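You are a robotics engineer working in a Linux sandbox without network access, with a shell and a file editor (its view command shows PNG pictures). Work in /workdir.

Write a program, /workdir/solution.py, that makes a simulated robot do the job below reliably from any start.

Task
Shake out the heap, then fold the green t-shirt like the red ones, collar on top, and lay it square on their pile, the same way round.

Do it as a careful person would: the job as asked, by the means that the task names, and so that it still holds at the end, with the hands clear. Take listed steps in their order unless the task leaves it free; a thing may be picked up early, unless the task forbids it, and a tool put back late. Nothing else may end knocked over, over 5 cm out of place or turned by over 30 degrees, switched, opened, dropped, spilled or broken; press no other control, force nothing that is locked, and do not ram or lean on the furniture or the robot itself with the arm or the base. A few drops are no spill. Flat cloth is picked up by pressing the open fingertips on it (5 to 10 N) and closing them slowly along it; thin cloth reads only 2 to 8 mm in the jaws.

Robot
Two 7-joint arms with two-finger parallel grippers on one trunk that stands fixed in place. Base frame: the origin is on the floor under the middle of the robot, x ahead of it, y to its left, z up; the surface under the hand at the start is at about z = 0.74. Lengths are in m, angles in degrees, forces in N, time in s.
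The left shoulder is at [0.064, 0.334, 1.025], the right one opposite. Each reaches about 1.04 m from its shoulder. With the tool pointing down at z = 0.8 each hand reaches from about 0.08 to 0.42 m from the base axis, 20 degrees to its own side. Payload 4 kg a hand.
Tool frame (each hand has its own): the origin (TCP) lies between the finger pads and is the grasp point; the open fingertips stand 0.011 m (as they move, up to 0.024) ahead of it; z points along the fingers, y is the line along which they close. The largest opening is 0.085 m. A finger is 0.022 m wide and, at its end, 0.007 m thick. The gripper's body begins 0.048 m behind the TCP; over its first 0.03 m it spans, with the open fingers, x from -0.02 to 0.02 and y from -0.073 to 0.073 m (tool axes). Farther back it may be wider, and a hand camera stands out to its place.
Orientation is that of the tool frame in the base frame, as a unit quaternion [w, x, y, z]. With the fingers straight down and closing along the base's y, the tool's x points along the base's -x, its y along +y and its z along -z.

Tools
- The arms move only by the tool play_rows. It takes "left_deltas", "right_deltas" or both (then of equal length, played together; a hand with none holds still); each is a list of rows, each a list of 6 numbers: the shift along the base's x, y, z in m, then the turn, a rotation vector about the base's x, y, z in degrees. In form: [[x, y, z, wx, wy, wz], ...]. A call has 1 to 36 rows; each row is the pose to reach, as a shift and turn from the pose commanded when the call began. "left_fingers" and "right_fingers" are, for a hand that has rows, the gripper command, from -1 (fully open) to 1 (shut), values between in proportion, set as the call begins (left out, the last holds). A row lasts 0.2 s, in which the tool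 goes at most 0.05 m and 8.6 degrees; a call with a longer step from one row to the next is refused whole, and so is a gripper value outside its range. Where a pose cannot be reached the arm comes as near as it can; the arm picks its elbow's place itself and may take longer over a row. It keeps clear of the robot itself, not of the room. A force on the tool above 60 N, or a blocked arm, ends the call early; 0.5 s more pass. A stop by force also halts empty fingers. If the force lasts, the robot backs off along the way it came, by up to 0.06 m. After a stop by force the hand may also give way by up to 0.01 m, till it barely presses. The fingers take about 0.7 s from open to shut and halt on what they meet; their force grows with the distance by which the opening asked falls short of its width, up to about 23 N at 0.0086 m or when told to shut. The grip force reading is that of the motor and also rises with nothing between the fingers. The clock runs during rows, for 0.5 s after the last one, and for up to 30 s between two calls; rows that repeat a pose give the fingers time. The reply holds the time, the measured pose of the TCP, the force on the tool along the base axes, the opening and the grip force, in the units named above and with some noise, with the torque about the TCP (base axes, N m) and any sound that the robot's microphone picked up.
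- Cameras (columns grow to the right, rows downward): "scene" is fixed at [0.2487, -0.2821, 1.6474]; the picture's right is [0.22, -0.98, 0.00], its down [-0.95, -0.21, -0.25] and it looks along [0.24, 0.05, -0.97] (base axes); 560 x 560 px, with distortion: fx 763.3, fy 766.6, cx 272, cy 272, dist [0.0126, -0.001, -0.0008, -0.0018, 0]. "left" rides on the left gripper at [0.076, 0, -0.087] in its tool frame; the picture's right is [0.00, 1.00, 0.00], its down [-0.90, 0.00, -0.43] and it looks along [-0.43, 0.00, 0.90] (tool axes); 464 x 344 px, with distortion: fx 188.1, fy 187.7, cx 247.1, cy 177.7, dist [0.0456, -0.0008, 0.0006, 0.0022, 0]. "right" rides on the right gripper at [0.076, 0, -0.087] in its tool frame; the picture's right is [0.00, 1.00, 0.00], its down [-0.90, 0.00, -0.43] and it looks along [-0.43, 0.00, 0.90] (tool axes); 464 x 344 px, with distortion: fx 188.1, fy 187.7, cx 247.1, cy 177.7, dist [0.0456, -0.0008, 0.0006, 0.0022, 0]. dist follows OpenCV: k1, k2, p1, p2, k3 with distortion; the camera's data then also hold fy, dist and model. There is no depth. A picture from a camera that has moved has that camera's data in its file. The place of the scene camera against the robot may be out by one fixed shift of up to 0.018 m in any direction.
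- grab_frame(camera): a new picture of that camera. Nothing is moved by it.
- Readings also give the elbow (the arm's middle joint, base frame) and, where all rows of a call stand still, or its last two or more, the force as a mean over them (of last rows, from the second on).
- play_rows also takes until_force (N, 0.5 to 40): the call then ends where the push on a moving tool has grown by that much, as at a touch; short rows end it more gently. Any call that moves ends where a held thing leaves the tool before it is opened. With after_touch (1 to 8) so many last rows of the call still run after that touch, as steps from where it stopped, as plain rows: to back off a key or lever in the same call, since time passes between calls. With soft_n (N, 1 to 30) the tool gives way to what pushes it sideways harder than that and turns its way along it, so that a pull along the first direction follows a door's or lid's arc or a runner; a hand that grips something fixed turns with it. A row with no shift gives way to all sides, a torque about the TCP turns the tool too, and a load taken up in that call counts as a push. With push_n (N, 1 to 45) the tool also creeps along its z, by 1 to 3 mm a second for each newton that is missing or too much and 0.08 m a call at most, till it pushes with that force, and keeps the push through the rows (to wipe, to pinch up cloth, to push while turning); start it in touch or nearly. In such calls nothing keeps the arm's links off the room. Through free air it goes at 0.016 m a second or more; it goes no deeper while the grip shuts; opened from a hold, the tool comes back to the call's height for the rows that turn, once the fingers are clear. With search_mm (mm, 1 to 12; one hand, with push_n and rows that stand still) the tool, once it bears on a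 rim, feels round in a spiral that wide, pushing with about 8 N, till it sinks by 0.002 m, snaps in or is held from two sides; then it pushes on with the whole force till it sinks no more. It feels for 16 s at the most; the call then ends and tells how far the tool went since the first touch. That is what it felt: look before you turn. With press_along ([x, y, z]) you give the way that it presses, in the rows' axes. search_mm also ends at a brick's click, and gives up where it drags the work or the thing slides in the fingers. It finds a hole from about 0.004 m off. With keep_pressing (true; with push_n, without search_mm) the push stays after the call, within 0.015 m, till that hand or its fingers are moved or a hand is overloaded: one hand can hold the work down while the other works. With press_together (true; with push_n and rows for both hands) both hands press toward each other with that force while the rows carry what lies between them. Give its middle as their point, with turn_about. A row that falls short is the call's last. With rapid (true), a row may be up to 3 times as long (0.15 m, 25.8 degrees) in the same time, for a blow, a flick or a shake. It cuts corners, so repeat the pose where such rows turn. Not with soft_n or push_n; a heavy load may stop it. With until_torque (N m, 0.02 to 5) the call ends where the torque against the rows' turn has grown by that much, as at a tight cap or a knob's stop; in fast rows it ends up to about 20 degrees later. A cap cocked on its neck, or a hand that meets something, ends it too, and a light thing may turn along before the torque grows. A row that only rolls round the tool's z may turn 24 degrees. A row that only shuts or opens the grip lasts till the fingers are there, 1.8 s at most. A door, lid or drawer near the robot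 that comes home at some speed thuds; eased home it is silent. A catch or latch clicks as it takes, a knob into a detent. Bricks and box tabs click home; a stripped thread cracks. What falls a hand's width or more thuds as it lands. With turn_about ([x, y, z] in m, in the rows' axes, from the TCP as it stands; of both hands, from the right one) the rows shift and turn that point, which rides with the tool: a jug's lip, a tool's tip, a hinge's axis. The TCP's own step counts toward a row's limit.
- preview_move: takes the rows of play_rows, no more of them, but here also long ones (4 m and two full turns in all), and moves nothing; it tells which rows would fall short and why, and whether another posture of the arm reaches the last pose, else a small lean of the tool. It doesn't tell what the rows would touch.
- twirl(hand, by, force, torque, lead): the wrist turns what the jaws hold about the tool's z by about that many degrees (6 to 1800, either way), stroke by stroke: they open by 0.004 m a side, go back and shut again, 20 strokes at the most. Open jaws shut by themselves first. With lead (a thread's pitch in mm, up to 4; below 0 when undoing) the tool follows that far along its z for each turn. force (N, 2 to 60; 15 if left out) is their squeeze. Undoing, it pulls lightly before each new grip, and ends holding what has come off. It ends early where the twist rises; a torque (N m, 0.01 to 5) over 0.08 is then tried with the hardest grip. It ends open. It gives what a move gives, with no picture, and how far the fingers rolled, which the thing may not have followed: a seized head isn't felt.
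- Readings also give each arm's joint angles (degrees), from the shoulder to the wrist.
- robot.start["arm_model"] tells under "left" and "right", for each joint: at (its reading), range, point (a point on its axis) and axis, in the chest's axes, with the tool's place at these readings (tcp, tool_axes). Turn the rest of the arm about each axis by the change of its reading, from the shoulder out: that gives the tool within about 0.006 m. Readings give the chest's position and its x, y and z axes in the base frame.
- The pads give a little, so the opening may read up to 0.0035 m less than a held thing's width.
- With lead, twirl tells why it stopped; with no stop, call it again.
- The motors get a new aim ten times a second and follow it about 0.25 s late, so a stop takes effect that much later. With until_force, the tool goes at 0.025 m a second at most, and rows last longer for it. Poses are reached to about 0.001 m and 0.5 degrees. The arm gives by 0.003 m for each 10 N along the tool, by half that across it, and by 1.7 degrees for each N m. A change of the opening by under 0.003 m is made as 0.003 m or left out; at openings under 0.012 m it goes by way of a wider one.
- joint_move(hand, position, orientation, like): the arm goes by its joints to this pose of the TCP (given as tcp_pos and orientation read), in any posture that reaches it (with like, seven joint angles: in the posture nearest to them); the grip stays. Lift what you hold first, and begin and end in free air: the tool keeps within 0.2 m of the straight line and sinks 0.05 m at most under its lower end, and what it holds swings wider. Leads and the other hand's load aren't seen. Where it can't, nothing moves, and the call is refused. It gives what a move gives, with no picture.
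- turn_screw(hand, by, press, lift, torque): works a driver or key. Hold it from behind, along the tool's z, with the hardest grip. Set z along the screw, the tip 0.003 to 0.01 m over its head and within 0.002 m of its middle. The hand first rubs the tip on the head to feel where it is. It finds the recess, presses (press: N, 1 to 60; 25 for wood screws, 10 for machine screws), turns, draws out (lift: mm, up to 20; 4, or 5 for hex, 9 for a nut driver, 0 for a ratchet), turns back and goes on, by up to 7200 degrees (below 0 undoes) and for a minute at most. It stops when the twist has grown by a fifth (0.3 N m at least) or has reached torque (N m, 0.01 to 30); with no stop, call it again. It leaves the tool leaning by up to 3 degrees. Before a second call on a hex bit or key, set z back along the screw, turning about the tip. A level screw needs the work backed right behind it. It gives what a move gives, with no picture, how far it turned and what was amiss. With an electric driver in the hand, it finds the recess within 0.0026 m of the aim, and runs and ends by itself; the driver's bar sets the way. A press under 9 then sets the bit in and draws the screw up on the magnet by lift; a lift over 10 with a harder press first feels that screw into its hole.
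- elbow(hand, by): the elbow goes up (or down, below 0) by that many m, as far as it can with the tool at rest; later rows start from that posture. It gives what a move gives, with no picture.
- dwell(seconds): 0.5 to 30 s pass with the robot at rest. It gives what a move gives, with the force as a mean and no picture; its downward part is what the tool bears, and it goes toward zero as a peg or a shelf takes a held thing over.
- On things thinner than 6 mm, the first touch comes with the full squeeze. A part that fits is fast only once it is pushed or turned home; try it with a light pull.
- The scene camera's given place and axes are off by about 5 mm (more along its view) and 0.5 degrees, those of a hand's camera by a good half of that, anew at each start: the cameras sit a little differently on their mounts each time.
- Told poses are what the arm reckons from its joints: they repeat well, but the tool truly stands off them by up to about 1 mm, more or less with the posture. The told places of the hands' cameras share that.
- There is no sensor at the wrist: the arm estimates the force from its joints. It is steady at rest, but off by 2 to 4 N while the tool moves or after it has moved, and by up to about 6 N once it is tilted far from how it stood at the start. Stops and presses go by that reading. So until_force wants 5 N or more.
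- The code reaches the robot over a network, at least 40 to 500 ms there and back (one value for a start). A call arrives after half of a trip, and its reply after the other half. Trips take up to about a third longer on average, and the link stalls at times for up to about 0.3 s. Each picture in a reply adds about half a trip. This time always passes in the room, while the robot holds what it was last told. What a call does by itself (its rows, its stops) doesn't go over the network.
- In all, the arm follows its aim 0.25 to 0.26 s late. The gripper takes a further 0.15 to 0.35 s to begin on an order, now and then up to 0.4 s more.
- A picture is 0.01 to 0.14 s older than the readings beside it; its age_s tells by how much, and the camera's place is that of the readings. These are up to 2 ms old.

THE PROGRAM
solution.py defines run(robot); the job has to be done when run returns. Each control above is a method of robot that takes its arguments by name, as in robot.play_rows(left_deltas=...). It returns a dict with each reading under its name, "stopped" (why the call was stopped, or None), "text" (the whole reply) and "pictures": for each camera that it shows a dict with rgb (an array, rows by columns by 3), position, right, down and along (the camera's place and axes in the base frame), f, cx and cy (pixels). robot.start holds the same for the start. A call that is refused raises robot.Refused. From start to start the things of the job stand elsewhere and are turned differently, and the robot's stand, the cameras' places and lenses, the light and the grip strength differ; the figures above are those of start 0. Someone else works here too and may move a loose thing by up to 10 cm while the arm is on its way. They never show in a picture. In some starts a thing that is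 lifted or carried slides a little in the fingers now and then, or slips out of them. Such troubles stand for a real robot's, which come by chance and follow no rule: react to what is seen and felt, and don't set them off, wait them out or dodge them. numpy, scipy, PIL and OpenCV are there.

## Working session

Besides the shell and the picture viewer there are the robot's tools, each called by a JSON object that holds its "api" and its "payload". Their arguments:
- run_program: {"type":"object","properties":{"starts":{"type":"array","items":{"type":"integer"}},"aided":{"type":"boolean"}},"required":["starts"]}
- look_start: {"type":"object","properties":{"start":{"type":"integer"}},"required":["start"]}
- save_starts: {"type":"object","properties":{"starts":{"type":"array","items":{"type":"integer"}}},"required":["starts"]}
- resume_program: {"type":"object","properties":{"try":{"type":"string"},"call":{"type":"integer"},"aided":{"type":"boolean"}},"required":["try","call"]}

Start 0 reads:
time: 0.0
left_tcp_pos: [0.4523, -0.083, 1.106]
left_orientation: [0.0, -0.001, 1.0, 0.0]
left_force: [0.0, 0.0, 0.0]
left_moment: [0.0, 0.0, 0.0]
left_finger_gap: 0.0851
left_gripper_force: 0.0
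left_joint angles: [42.2, 39.0, -11.9, 40.2, 7.6, 101.3, 130.0]
left_elbow: [0.2591, 0.1569, 1.353]
right_tcp_pos: [0.3992, -0.5492, 1.0141]
right_orientation: [-0.001, -0.001, 1.0, 0.001]
right_force: [0.0, 0.0, 0.0]
right_moment: [0.0, 0.0, 0.0]
right_finger_gap: 0.0851
right_gripper_force: 0.0
right_joint angles: [-9.7, 15.8, 30.6, 95.9, -8.5, 70.7, -137.8]
right_elbow: [0.1751, -0.356, 1.4292]
chest position: [-0.0, 0.0001, 1.0249]
chest axes: [[1.0, 0.0004, 0.0], [-0.0004, 1.0, 0.0], [0.0, 0.0, 1.0]]
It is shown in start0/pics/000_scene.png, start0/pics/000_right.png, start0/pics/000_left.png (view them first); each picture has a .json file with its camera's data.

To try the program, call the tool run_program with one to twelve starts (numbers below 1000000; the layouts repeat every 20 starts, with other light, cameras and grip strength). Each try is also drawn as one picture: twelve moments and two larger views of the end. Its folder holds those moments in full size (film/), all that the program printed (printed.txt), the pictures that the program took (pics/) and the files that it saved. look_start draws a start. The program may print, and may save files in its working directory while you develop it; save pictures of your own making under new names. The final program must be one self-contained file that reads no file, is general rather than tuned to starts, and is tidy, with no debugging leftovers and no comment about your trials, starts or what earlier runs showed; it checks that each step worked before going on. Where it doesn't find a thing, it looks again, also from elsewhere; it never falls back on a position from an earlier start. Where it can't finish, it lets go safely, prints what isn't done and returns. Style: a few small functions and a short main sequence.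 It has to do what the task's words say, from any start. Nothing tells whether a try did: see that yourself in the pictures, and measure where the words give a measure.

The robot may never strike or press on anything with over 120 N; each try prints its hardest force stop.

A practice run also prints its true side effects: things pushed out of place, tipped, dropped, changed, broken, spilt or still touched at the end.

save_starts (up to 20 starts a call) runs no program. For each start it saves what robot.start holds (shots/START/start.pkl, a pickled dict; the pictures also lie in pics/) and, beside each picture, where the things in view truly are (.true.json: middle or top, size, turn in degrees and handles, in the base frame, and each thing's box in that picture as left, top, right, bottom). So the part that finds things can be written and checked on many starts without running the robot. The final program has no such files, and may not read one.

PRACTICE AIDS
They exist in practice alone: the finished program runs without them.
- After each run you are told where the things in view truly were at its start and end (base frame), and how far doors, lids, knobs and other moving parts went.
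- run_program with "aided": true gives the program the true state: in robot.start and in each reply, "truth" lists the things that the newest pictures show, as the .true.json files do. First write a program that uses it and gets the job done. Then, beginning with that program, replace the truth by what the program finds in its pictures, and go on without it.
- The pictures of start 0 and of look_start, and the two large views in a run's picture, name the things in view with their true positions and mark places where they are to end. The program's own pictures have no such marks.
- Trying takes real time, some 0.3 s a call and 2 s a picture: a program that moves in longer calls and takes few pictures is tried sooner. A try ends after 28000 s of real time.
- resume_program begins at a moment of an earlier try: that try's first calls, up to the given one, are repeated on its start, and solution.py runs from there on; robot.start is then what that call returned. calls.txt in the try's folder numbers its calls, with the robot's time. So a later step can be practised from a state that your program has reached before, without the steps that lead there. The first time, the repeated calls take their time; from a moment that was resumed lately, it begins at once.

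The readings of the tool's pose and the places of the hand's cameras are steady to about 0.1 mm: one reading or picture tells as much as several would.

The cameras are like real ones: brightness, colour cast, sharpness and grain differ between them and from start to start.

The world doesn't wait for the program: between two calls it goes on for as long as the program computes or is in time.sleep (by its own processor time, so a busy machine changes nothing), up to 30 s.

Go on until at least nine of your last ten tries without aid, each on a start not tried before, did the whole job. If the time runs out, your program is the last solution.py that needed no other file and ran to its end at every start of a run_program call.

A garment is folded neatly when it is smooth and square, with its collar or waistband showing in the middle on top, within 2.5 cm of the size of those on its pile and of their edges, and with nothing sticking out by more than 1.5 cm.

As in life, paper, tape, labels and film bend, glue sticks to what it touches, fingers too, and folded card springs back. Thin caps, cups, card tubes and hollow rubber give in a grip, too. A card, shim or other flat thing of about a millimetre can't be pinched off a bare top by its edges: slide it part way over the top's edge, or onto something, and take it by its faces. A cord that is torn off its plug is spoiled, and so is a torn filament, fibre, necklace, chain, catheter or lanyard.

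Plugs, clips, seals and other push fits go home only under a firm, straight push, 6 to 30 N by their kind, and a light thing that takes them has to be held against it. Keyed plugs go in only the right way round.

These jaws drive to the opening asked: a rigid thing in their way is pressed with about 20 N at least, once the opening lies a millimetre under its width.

```bash
cd /workdir; ls -laR . | head -50; nproc; free -g; python3 -c "import sys, numpy, scipy, cv2, PIL; print(sys.version, numpy.__version__, scipy.__version__, cv2.__version__)"; cat start0/pics/*.json
```

```text
.:
total 16
drwxr-xr-x  4 agent agent 4096 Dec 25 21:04 .
drwxr-xr-x 22 root  root  4096 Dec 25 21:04 ..
drwxr-xr-x  2 agent agent 4096 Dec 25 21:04 pics
drwxr-xr-x  3 agent agent 4096 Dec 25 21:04 start0

./pics:
total 8
drwxr-xr-x 2 agent agent 4096 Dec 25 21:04 .
drwxr-xr-x 4 agent agent 4096 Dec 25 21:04 ..

./start0:
total 12
drwxr-xr-x 3 agent agent 4096 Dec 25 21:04 .
drwxr-xr-x 4 agent agent 4096 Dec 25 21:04 ..
drwxr-xr-x 2 agent agent 4096 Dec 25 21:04 pics

./start0/pics:
total 812
drwxr-xr-x 2 agent agent   4096 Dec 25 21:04 .
drwxr-xr-x 3 agent agent   4096 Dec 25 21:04 ..
-rw-r--r-- 1 agent agent    274 Jan  1  1970 000_left.json
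-rw-r--r-- 1 agent agent 213809 Jan  1  1970 000_left.png
-rw-r--r-- 1 agent agent    275 Jan  1  1970 000_right.json
-rw-r--r-- 1 agent agent 236888 Jan  1  1970 000_right.png
-rw-r--r-- 1 agent agent    277 Jan  1  1970 000_scene.json
-rw-r--r-- 1 agent agent 356256 Jan  1  1970 000_scene.png
2
               total        used        free      shared  buff/cache   available
Mem:               3           0           3           0           0           3
Swap:              0           0           0
3.13.15 (main, Aug  5 2026, 12:25:43) [GCC 15.3.0] 2.3.5 1.16.1 4.12.0
{"position": [0.376, -0.0835, 1.1926], "right": [-0.0005, 1.0, 0.0014], "down": [0.9031, -0.0002, 0.4294], "along": [0.4294, 0.0015, -0.9032], "f": 188.1, "cx": 247.1, "cy": 177.7, "fy": 187.7, "dist": [0.0456, -0.0008, 0.0006, 0.0022, 0], "model": "radial", "age_s": 0.037}{"position": [0.3232, -0.5483, 1.1001], "right": [-0.0006, 1.0, 0.0026], "down": [0.9039, -0.0005, 0.4279], "along": [0.4279, 0.0027, -0.9039], "f": 188.1, "cx": 247.1, "cy": 177.7, "fy": 187.7, "dist": [0.0456, -0.0008, 0.0006, 0.0022, 0], "model": "radial", "age_s": 0.045}{"position": [0.2487, -0.2821, 1.6474], "right": [0.2201, -0.9755, 0.0], "down": [-0.9457, -0.2133, -0.2452], "along": [0.2392, 0.054, -0.9695], "f": 763.3, "cx": 272.0, "cy": 272.0, "fy": 766.6, "dist": [0.0126, -0.001, -0.0008, -0.0018, 0], "model": "radial", "age_s": 0.107}
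```

View /workdir/start0/pics/000_scene.png

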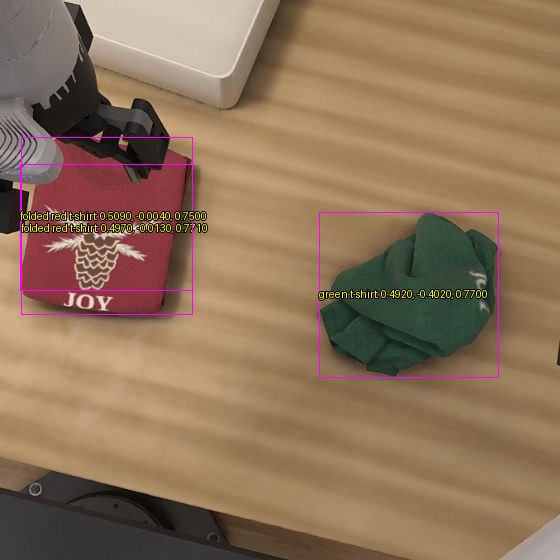

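View /workdir/start0/pics/000_right.png

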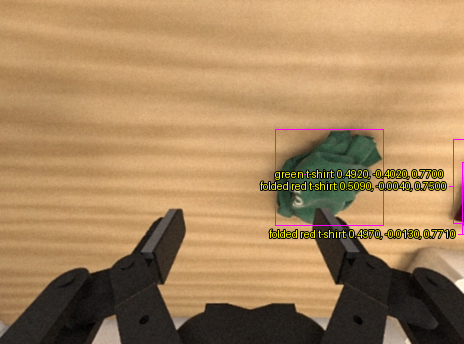

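View /workdir/start0/pics/000_left.png

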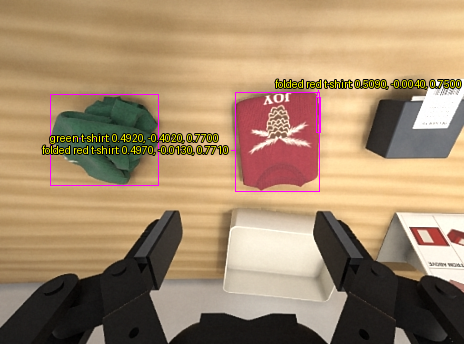

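{"api": "save_starts", "payload": {"starts": [0,1,2,3,4,5,6,7,8,9,10,11,12,13,14,15,16,17,18,19]}}

```text
shots/0: start.pkl, pics/000_scene.true.json, pics/000_right.true.json, pics/000_left.true.json
shots/1: start.pkl, pics/000_scene.true.json, pics/000_right.true.json, pics/000_left.true.json
shots/2: start.pkl, pics/000_scene.true.json, pics/000_right.true.json, pics/000_left.true.json
shots/3: start.pkl, pics/000_scene.true.json, pics/000_right.true.json, pics/000_left.true.json
shots/4: start.pkl, pics/000_scene.true.json, pics/000_right.true.json, pics/000_left.true.json
shots/5: start.pkl, pics/000_scene.true.json, pics/000_right.true.json, pics/000_left.true.json
shots/6: start.pkl, pics/000_scene.true.json, pics/000_right.true.json, pics/000_left.true.json
shots/7: start.pkl, pics/000_scene.true.json, pics/000_right.true.json, pics/000_left.true.json
shots/8: start.pkl, pics/000_scene.true.json, pics/000_right.true.json, pics/000_left.true.json
shots/9: start.pkl, pics/000_scene.true.json, pics/000_right.true.json, pics/000_left.true.json
shots/10: start.pkl, pics/000_scene.true.json, pics/000_right.true.json, pics/000_left.true.json
shots/11: start.pkl, pics/000_scene.true.json, pics/000_right.true.json, pics/000_left.true.json
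shots/12: start.pkl, pics/000_scene.true.json, pics/000_right.true.json, pics/000_left.true.json
shots/13: start.pkl, pics/000_scene.true.json, pics/000_right.true.json, pics/000_left.true.json
shots/14: start.pkl, pics/000_scene.true.json, pics/000_right.true.json, pics/000_left.true.json
shots/15: start.pkl, pics/000_scene.true.json, pics/000_right.true.json, pics/000_left.true.json
shots/16: start.pkl, pics/000_scene.true.json, pics/000_right.true.json, pics/000_left.true.json
shots/17: start.pkl, pics/000_scene.true.json, pics/000_right.true.json, pics/000_left.true.json
shots/18: start.pkl, pics/000_scene.true.json, pics/000_right.true.json, pics/000_left.true.json
shots/19: start.pkl, pics/000_scene.true.json, pics/000_right.true.json, pics/000_left.true.json
```

{"api": "look_start", "payload": {"start": 1}}

```text
time: 0.0
left_tcp_pos: [0.3723, -0.0482, 0.98]
left_orientation: [-0.001, 0.0, 1.0, 0.0]
left_force: [0.0, 0.0, 0.0]
left_moment: [0.0, 0.0, 0.0]
left_finger_gap: 0.0853
left_gripper_force: 0.1
left_joint angles: [48.6, 27.8, -2.7, 82.3, 1.3, 70.0, 128.6]
left_elbow: [0.1941, 0.1871, 1.3969]
right_tcp_pos: [0.403, -0.4771, 1.0923]
right_orientation: [0.0, 0.0, 1.0, 0.0]
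right_force: [0.0, 0.0, 0.0]
right_moment: [0.0, 0.0, 0.0]
right_finger_gap: 0.0853
right_gripper_force: 0.1
right_joint angles: [19.1, 10.3, 51.9, 90.1, -8.1, 83.6, -146.7]
right_elbow: [0.1382, -0.3108, 1.4379]
chest position: [-0.0, -0.0001, 1.025]
chest axes: [[1.0, 0.0, 0.0], [0.0, 1.0, 0.0], [0.0, 0.0, 1.0]]
pictures: runs/002_start1/pics/000_scene.png, runs/002_start1/pics/000_right.png, runs/002_start1/pics/000_left.png
```

```bash
cd /workdir; for i in 0 1; do for c in scene left; do cat shots/$i/pics/000_$c.true.json; echo; done; done; python3 -c "
import pickle
s=pickle.load(open('shots/0/start.pkl','rb'))
for k,v in s.items():
    if k=='pictures':
        for c,p in v.items(): print(c,{a:(b if a!='rgb' else b.shape) for a,b in p.items()})
    else: print(k,v)
"
python3 -c "
import cv2,numpy as np
for c in ['scene','left','right']:
    ims=[cv2.imread(f'shots/{i}/pics/000_{c}.png') for i in range(20)]
    ims=[cv2.resize(m,(400,400) if c=='scene' else (400,296),interpolation=cv2.INTER_AREA) for m in ims]
    for i,m in enumerate(ims): cv2.putText(m,str(i),(5,25),0,0.8,(0,0,255),2)
    cv2.imwrite(f'/tmp/m_{c}.png',np.vstack([np.hstack(ims[r*5:r*5+5]) for r in range(4)]))
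"
```

```text
{"time_s": 0.0, "things": [{"name": "green t-shirt", "centre": [0.492, -0.402, 0.77], "corners": [[0.396, -0.385, 0.743], [0.505, -0.491, 0.749], [0.6, -0.404, 0.751], [0.451, -0.289, 0.748]], "top_z": 0.838, "own_corners": [[0.562, -0.394, 0.742], [0.507, -0.401, 0.741], [0.455, -0.301, 0.741], [0.551, -0.478, 0.741]], "lies_open": 0.2, "neck": [0.405, -0.376, 0.744], "box": [319, 212, 498, 377]}, {"name": "folded red t-shirt", "centre": [0.497, -0.013, 0.771], "size": [0.189, 0.229, 0.021], "yaw": -83.0, "tilt": 0, "foot_top_z": [0.761, 0.782], "box": [21, 137, 192, 314]}, {"name": "folded red t-shirt", "centre": [0.509, -0.004, 0.75], "size": [0.189, 0.229, 0.021], "yaw": -86.0, "tilt": 0, "foot_top_z": [0.738, 0.762], "box": [20, 164, 192, 290]}]}
{"time_s": 0.0, "things": [{"name": "green t-shirt", "centre": [0.492, -0.402, 0.77], "corners": [[0.396, -0.385, 0.743], [0.505, -0.491, 0.749], [0.6, -0.404, 0.751], [0.451, -0.289, 0.748]], "top_z": 0.838, "own_corners": [[0.562, -0.394, 0.742], [0.507, -0.401, 0.741], [0.455, -0.301, 0.741], [0.551, -0.478, 0.741]], "lies_open": 0.2, "neck": [0.405, -0.376, 0.744], "box": [50, 94, 158, 185]}, {"name": "folded red t-shirt", "centre": [0.497, -0.013, 0.771], "size": [0.189, 0.229, 0.021], "yaw": -83.0, "tilt": 0, "foot_top_z": [0.761, 0.782], "box": [235, 92, 319, 191]}, {"name": "folded red t-shirt", "centre": [0.509, -0.004, 0.75], "size": [0.189, 0.229, 0.021], "yaw": -86.0, "tilt": 0, "foot_top_z": [0.738, 0.762], "box": [316, 97, 320, 132]}]}
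{"time_s": 0.0, "things": [{"name": "green t-shirt", "centre": [0.491, -0.403, 0.77], "corners": [[0.396, -0.385, 0.743], [0.505, -0.491, 0.749], [0.599, -0.404, 0.751], [0.451, -0.289, 0.748]], "top_z": 0.838, "own_corners": [[0.562, -0.395, 0.742], [0.507, -0.401, 0.741], [0.455, -0.301, 0.741], [0.551, -0.478, 0.741]], "lies_open": 0.2, "neck": [0.405, -0.376, 0.744], "box": [118, 200, 283, 378]}, {"name": "folded red t-shirt", "centre": [0.429, 0.011, 0.771], "size": [0.189, 0.229, 0.021], "yaw": -70.0, "tilt": 0, "foot_top_z": [0.761, 0.782]}, {"name": "folded red t-shirt", "centre": [0.437, 0.021, 0.75], "size": [0.189, 0.229, 0.021], "yaw": -73.0, "tilt": 0, "foot_top_z": [0.738, 0.762]}, {"name": "address label", "centre": [0.408, 0.26, 0.815], "size": [0.06, 0.08, 0.0], "yaw": -90.0, "tilt": 0, "foot_top_z": [0.815, 0.816]}, {"name": "label feeder", "centre": [0.451, 0.26, 0.777], "size": [0.12, 0.118, 0.075], "yaw": -90.0, "tilt": 0, "foot_top_z": [0.74, 0.815]}]}
{"time_s": 0.0, "things": [{"name": "green t-shirt", "centre": [0.491, -0.403, 0.77], "corners": [[0.396, -0.385, 0.743], [0.505, -0.491, 0.749], [0.599, -0.404, 0.751], [0.451, -0.289, 0.748]], "top_z": 0.838, "own_corners": [[0.562, -0.395, 0.742], [0.507, -0.401, 0.741], [0.455, -0.301, 0.741], [0.551, -0.478, 0.741]], "lies_open": 0.2, "neck": [0.405, -0.376, 0.744], "box": [-3, 148, 120, 251]}, {"name": "folded red t-shirt", "centre": [0.429, 0.011, 0.771], "size": [0.189, 0.229, 0.021], "yaw": -70.0, "tilt": 0, "foot_top_z": [0.761, 0.782], "box": [212, 96, 341, 227]}, {"name": "folded red t-shirt", "centre": [0.437, 0.021, 0.75], "size": [0.189, 0.229, 0.021], "yaw": -73.0, "tilt": 0, "foot_top_z": [0.738, 0.762], "box": [315, 98, 331, 147]}, {"name": "address label", "centre": [0.408, 0.26, 0.815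], "size": [0.06, 0.08, 0.0], "yaw": -90.0, "tilt": 0, "foot_top_z": [0.815, 0.816], "box": [428, 146, 500, 198]}, {"name": "label feeder", "centre": [0.451, 0.26, 0.777], "size": [0.12, 0.118, 0.075], "yaw": -90.0, "tilt": 0, "foot_top_z": [0.74, 0.815], "box": [368, 152, 501, 230]}]}
stopped None
text time: 0.0
left_tcp_pos: [0.4523, -0.083, 1.106]
left_orientation: [0.0, -0.001, 1.0, 0.0]
left_force: [0.0, 0.0, 0.0]
left_moment: [0.0, 0.0, 0.0]
left_finger_gap: 0.0851
left_gripper_force: 0.0
left_joint angles: [42.2, 39.0, -11.9, 40.2, 7.6, 101.3, 130.0]
left_elbow: [0.2591, 0.1569, 1.353]
right_tcp_pos: [0.3992, -0.5492, 1.0141]
right_orientation: [-0.001, -0.001, 1.0, 0.001]
right_force: [0.0, 0.0, 0.0]
right_moment: [0.0, 0.0, 0.0]
right_finger_gap: 0.0851
right_gripper_force: 0.0
right_joint angles: [-9.7, 15.8, 30.6, 95.9, -8.5, 70.7, -137.8]
right_elbow: [0.1751, -0.356, 1.4292]
chest position: [-0.0, 0.0001, 1.0249]
chest axes: [[1.0, 0.0004, 0.0], [-0.0004, 1.0, 0.0], [0.0, 0.0, 1.0]]
time 0.0
left_tcp_pos [0.4523, -0.083, 1.106]
left_orientation [0.0, -0.001, 1.0, 0.0]
left_force [0.0, 0.0, 0.0]
left_moment [0.0, 0.0, 0.0]
left_finger_gap 0.0851
left_gripper_force 0.0
left_joint angles [42.2, 39.0, -11.9, 40.2, 7.6, 101.3, 130.0]
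left_elbow [0.2591, 0.1569, 1.353]
right_tcp_pos [0.3992, -0.5492, 1.0141]
right_orientation [-0.001, -0.001, 1.0, 0.001]
right_force [0.0, 0.0, 0.0]
right_moment [0.0, 0.0, 0.0]
right_finger_gap 0.0851
right_gripper_force 0.0
right_joint angles [-9.7, 15.8, 30.6, 95.9, -8.5, 70.7, -137.8]
right_elbow [0.1751, -0.356, 1.4292]
chest position [-0.0, 0.0001, 1.0249]
chest axes [[1.0, 0.0004, 0.0], [-0.0004, 1.0, 0.0], [0.0, 0.0, 1.0]]
scene {'position': array([ 0.2487, -0.2821,  1.6474]), 'right': array([ 0.2201, -0.9755,  0.    ]), 'down': array([-0.9457, -0.2133, -0.2452]), 'along': array([ 0.2392,  0.054 , -0.9695]), 'f': 763.3, 'cx': 272.0, 'cy': 272.0, 'fy': 766.6, 'dist': array([ 0.0126, -0.001 , -0.0008, -0.0018,  0.    ]), 'model': 'radial', 'age_s': 0.107, 'rgb': (560, 560, 3)}
right {'position': array([ 0.3232, -0.5483,  1.1001]), 'right': array([-6.0e-04,  1.0e+00,  2.6e-03]), 'down': array([ 9.039e-01, -5.000e-04,  4.279e-01]), 'along': array([ 0.4279,  0.0027, -0.9039]), 'f': 188.1, 'cx': 247.1, 'cy': 177.7, 'fy': 187.7, 'dist': array([ 0.0456, -0.0008,  0.0006,  0.0022,  0.    ]), 'model': 'radial', 'age_s': 0.045, 'rgb': (344, 464, 3)}
left {'position': array([ 0.376 , -0.0835,  1.1926]), 'right': array([-5.0e-04,  1.0e+00,  1.4e-03]), 'down': array([ 9.031e-01, -2.000e-04,  4.294e-01]), 'along': array([ 0.4294,  0.0015, -0.9032]), 'f': 188.1, 'cx': 247.1, 'cy': 177.7, 'fy': 187.7, 'dist': array([ 0.0456, -0.0008,  0.0006,  0.0022,  0.    ]), 'model': 'radial', 'age_s': 0.037, 'rgb': (344, 464, 3)}
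arm_model {'left': {'at': [42.19, 38.99, -11.9, 40.17, 7.61, 101.33, 129.97], 'range': [[-175.0, 175.0], [-126.0, 126.0], [-175.0, 175.0], [2.0, 145.0], [-175.0, 175.0], [-117.0, 117.0], [-175.0, 175.0]], 'point': [[0.06, 0.33, -0.1284], [0.0636, 0.334, 0.0], [0.166, 0.2498, 0.1635], [0.2591, 0.157, 0.3279], [0.3855, -0.0035, 0.3697], [0.4522, -0.0831, 0.3906], [0.4521, -0.0833, 0.2231]], 'axis': [[0.0, 0.0, -1.0], [0.6716, 0.741, 0.0], [0.4662, -0.4225, 0.7773], [0.7759, 0.6174, -0.1298], [0.6304, -0.7509, 0.1968], [0.7659, 0.643, 0.0001], [0.0003, -0.0002, -1.0]], 'slides': [False, False, False, False, False, False, False], 'tcp': [0.4521, -0.0833, 0.0811], 'tool_axes': [[-1.0, -0.0009, -0.0003], [-0.0009, 1.0, -0.0002], [0.0003, -0.0002, -1.0]]}, 'right': {'at': [-9.7, 15.83, 30.56, 95.85, -8.47, 70.71, -137.82], 'range': [[-175.0, 175.0], [-126.0, 126.0], [-175.0, 175.0], [2.0, 145.0], [-175.0, 175.0], [-117.0, 117.0], [-175.0, 175.0]], 'point': [[0.06, -0.33, -0.1284], [0.0591, -0.3353, 0.0], [0.1146, -0.3513, 0.2024], [0.1752, -0.356, 0.4039], [0.325, -0.483, 0.3339], [0.3992, -0.5499, 0.2987], [0.3992, -0.5496, 0.1313]], 'axis': [[0.0, 0.0, 1.0], [0.1685, 0.9857, 0.0], [-0.269, 0.046, -0.9621], [0.6273, 0.7663, -0.1387], [-0.6996, 0.6328, 0.3318], [0.6708, 0.7416, 0.0002], [0.0011, -0.0012, 1.0]], 'slides': [False, False, False, False, False, False, False], 'tcp': [0.399, -0.5494, -0.0108], 'tool_axes': [[-1.0, -0.0009, 0.0011], [-0.0009, 1.0, 0.0012], [-0.0011, 0.0012, -1.0]]}}
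```

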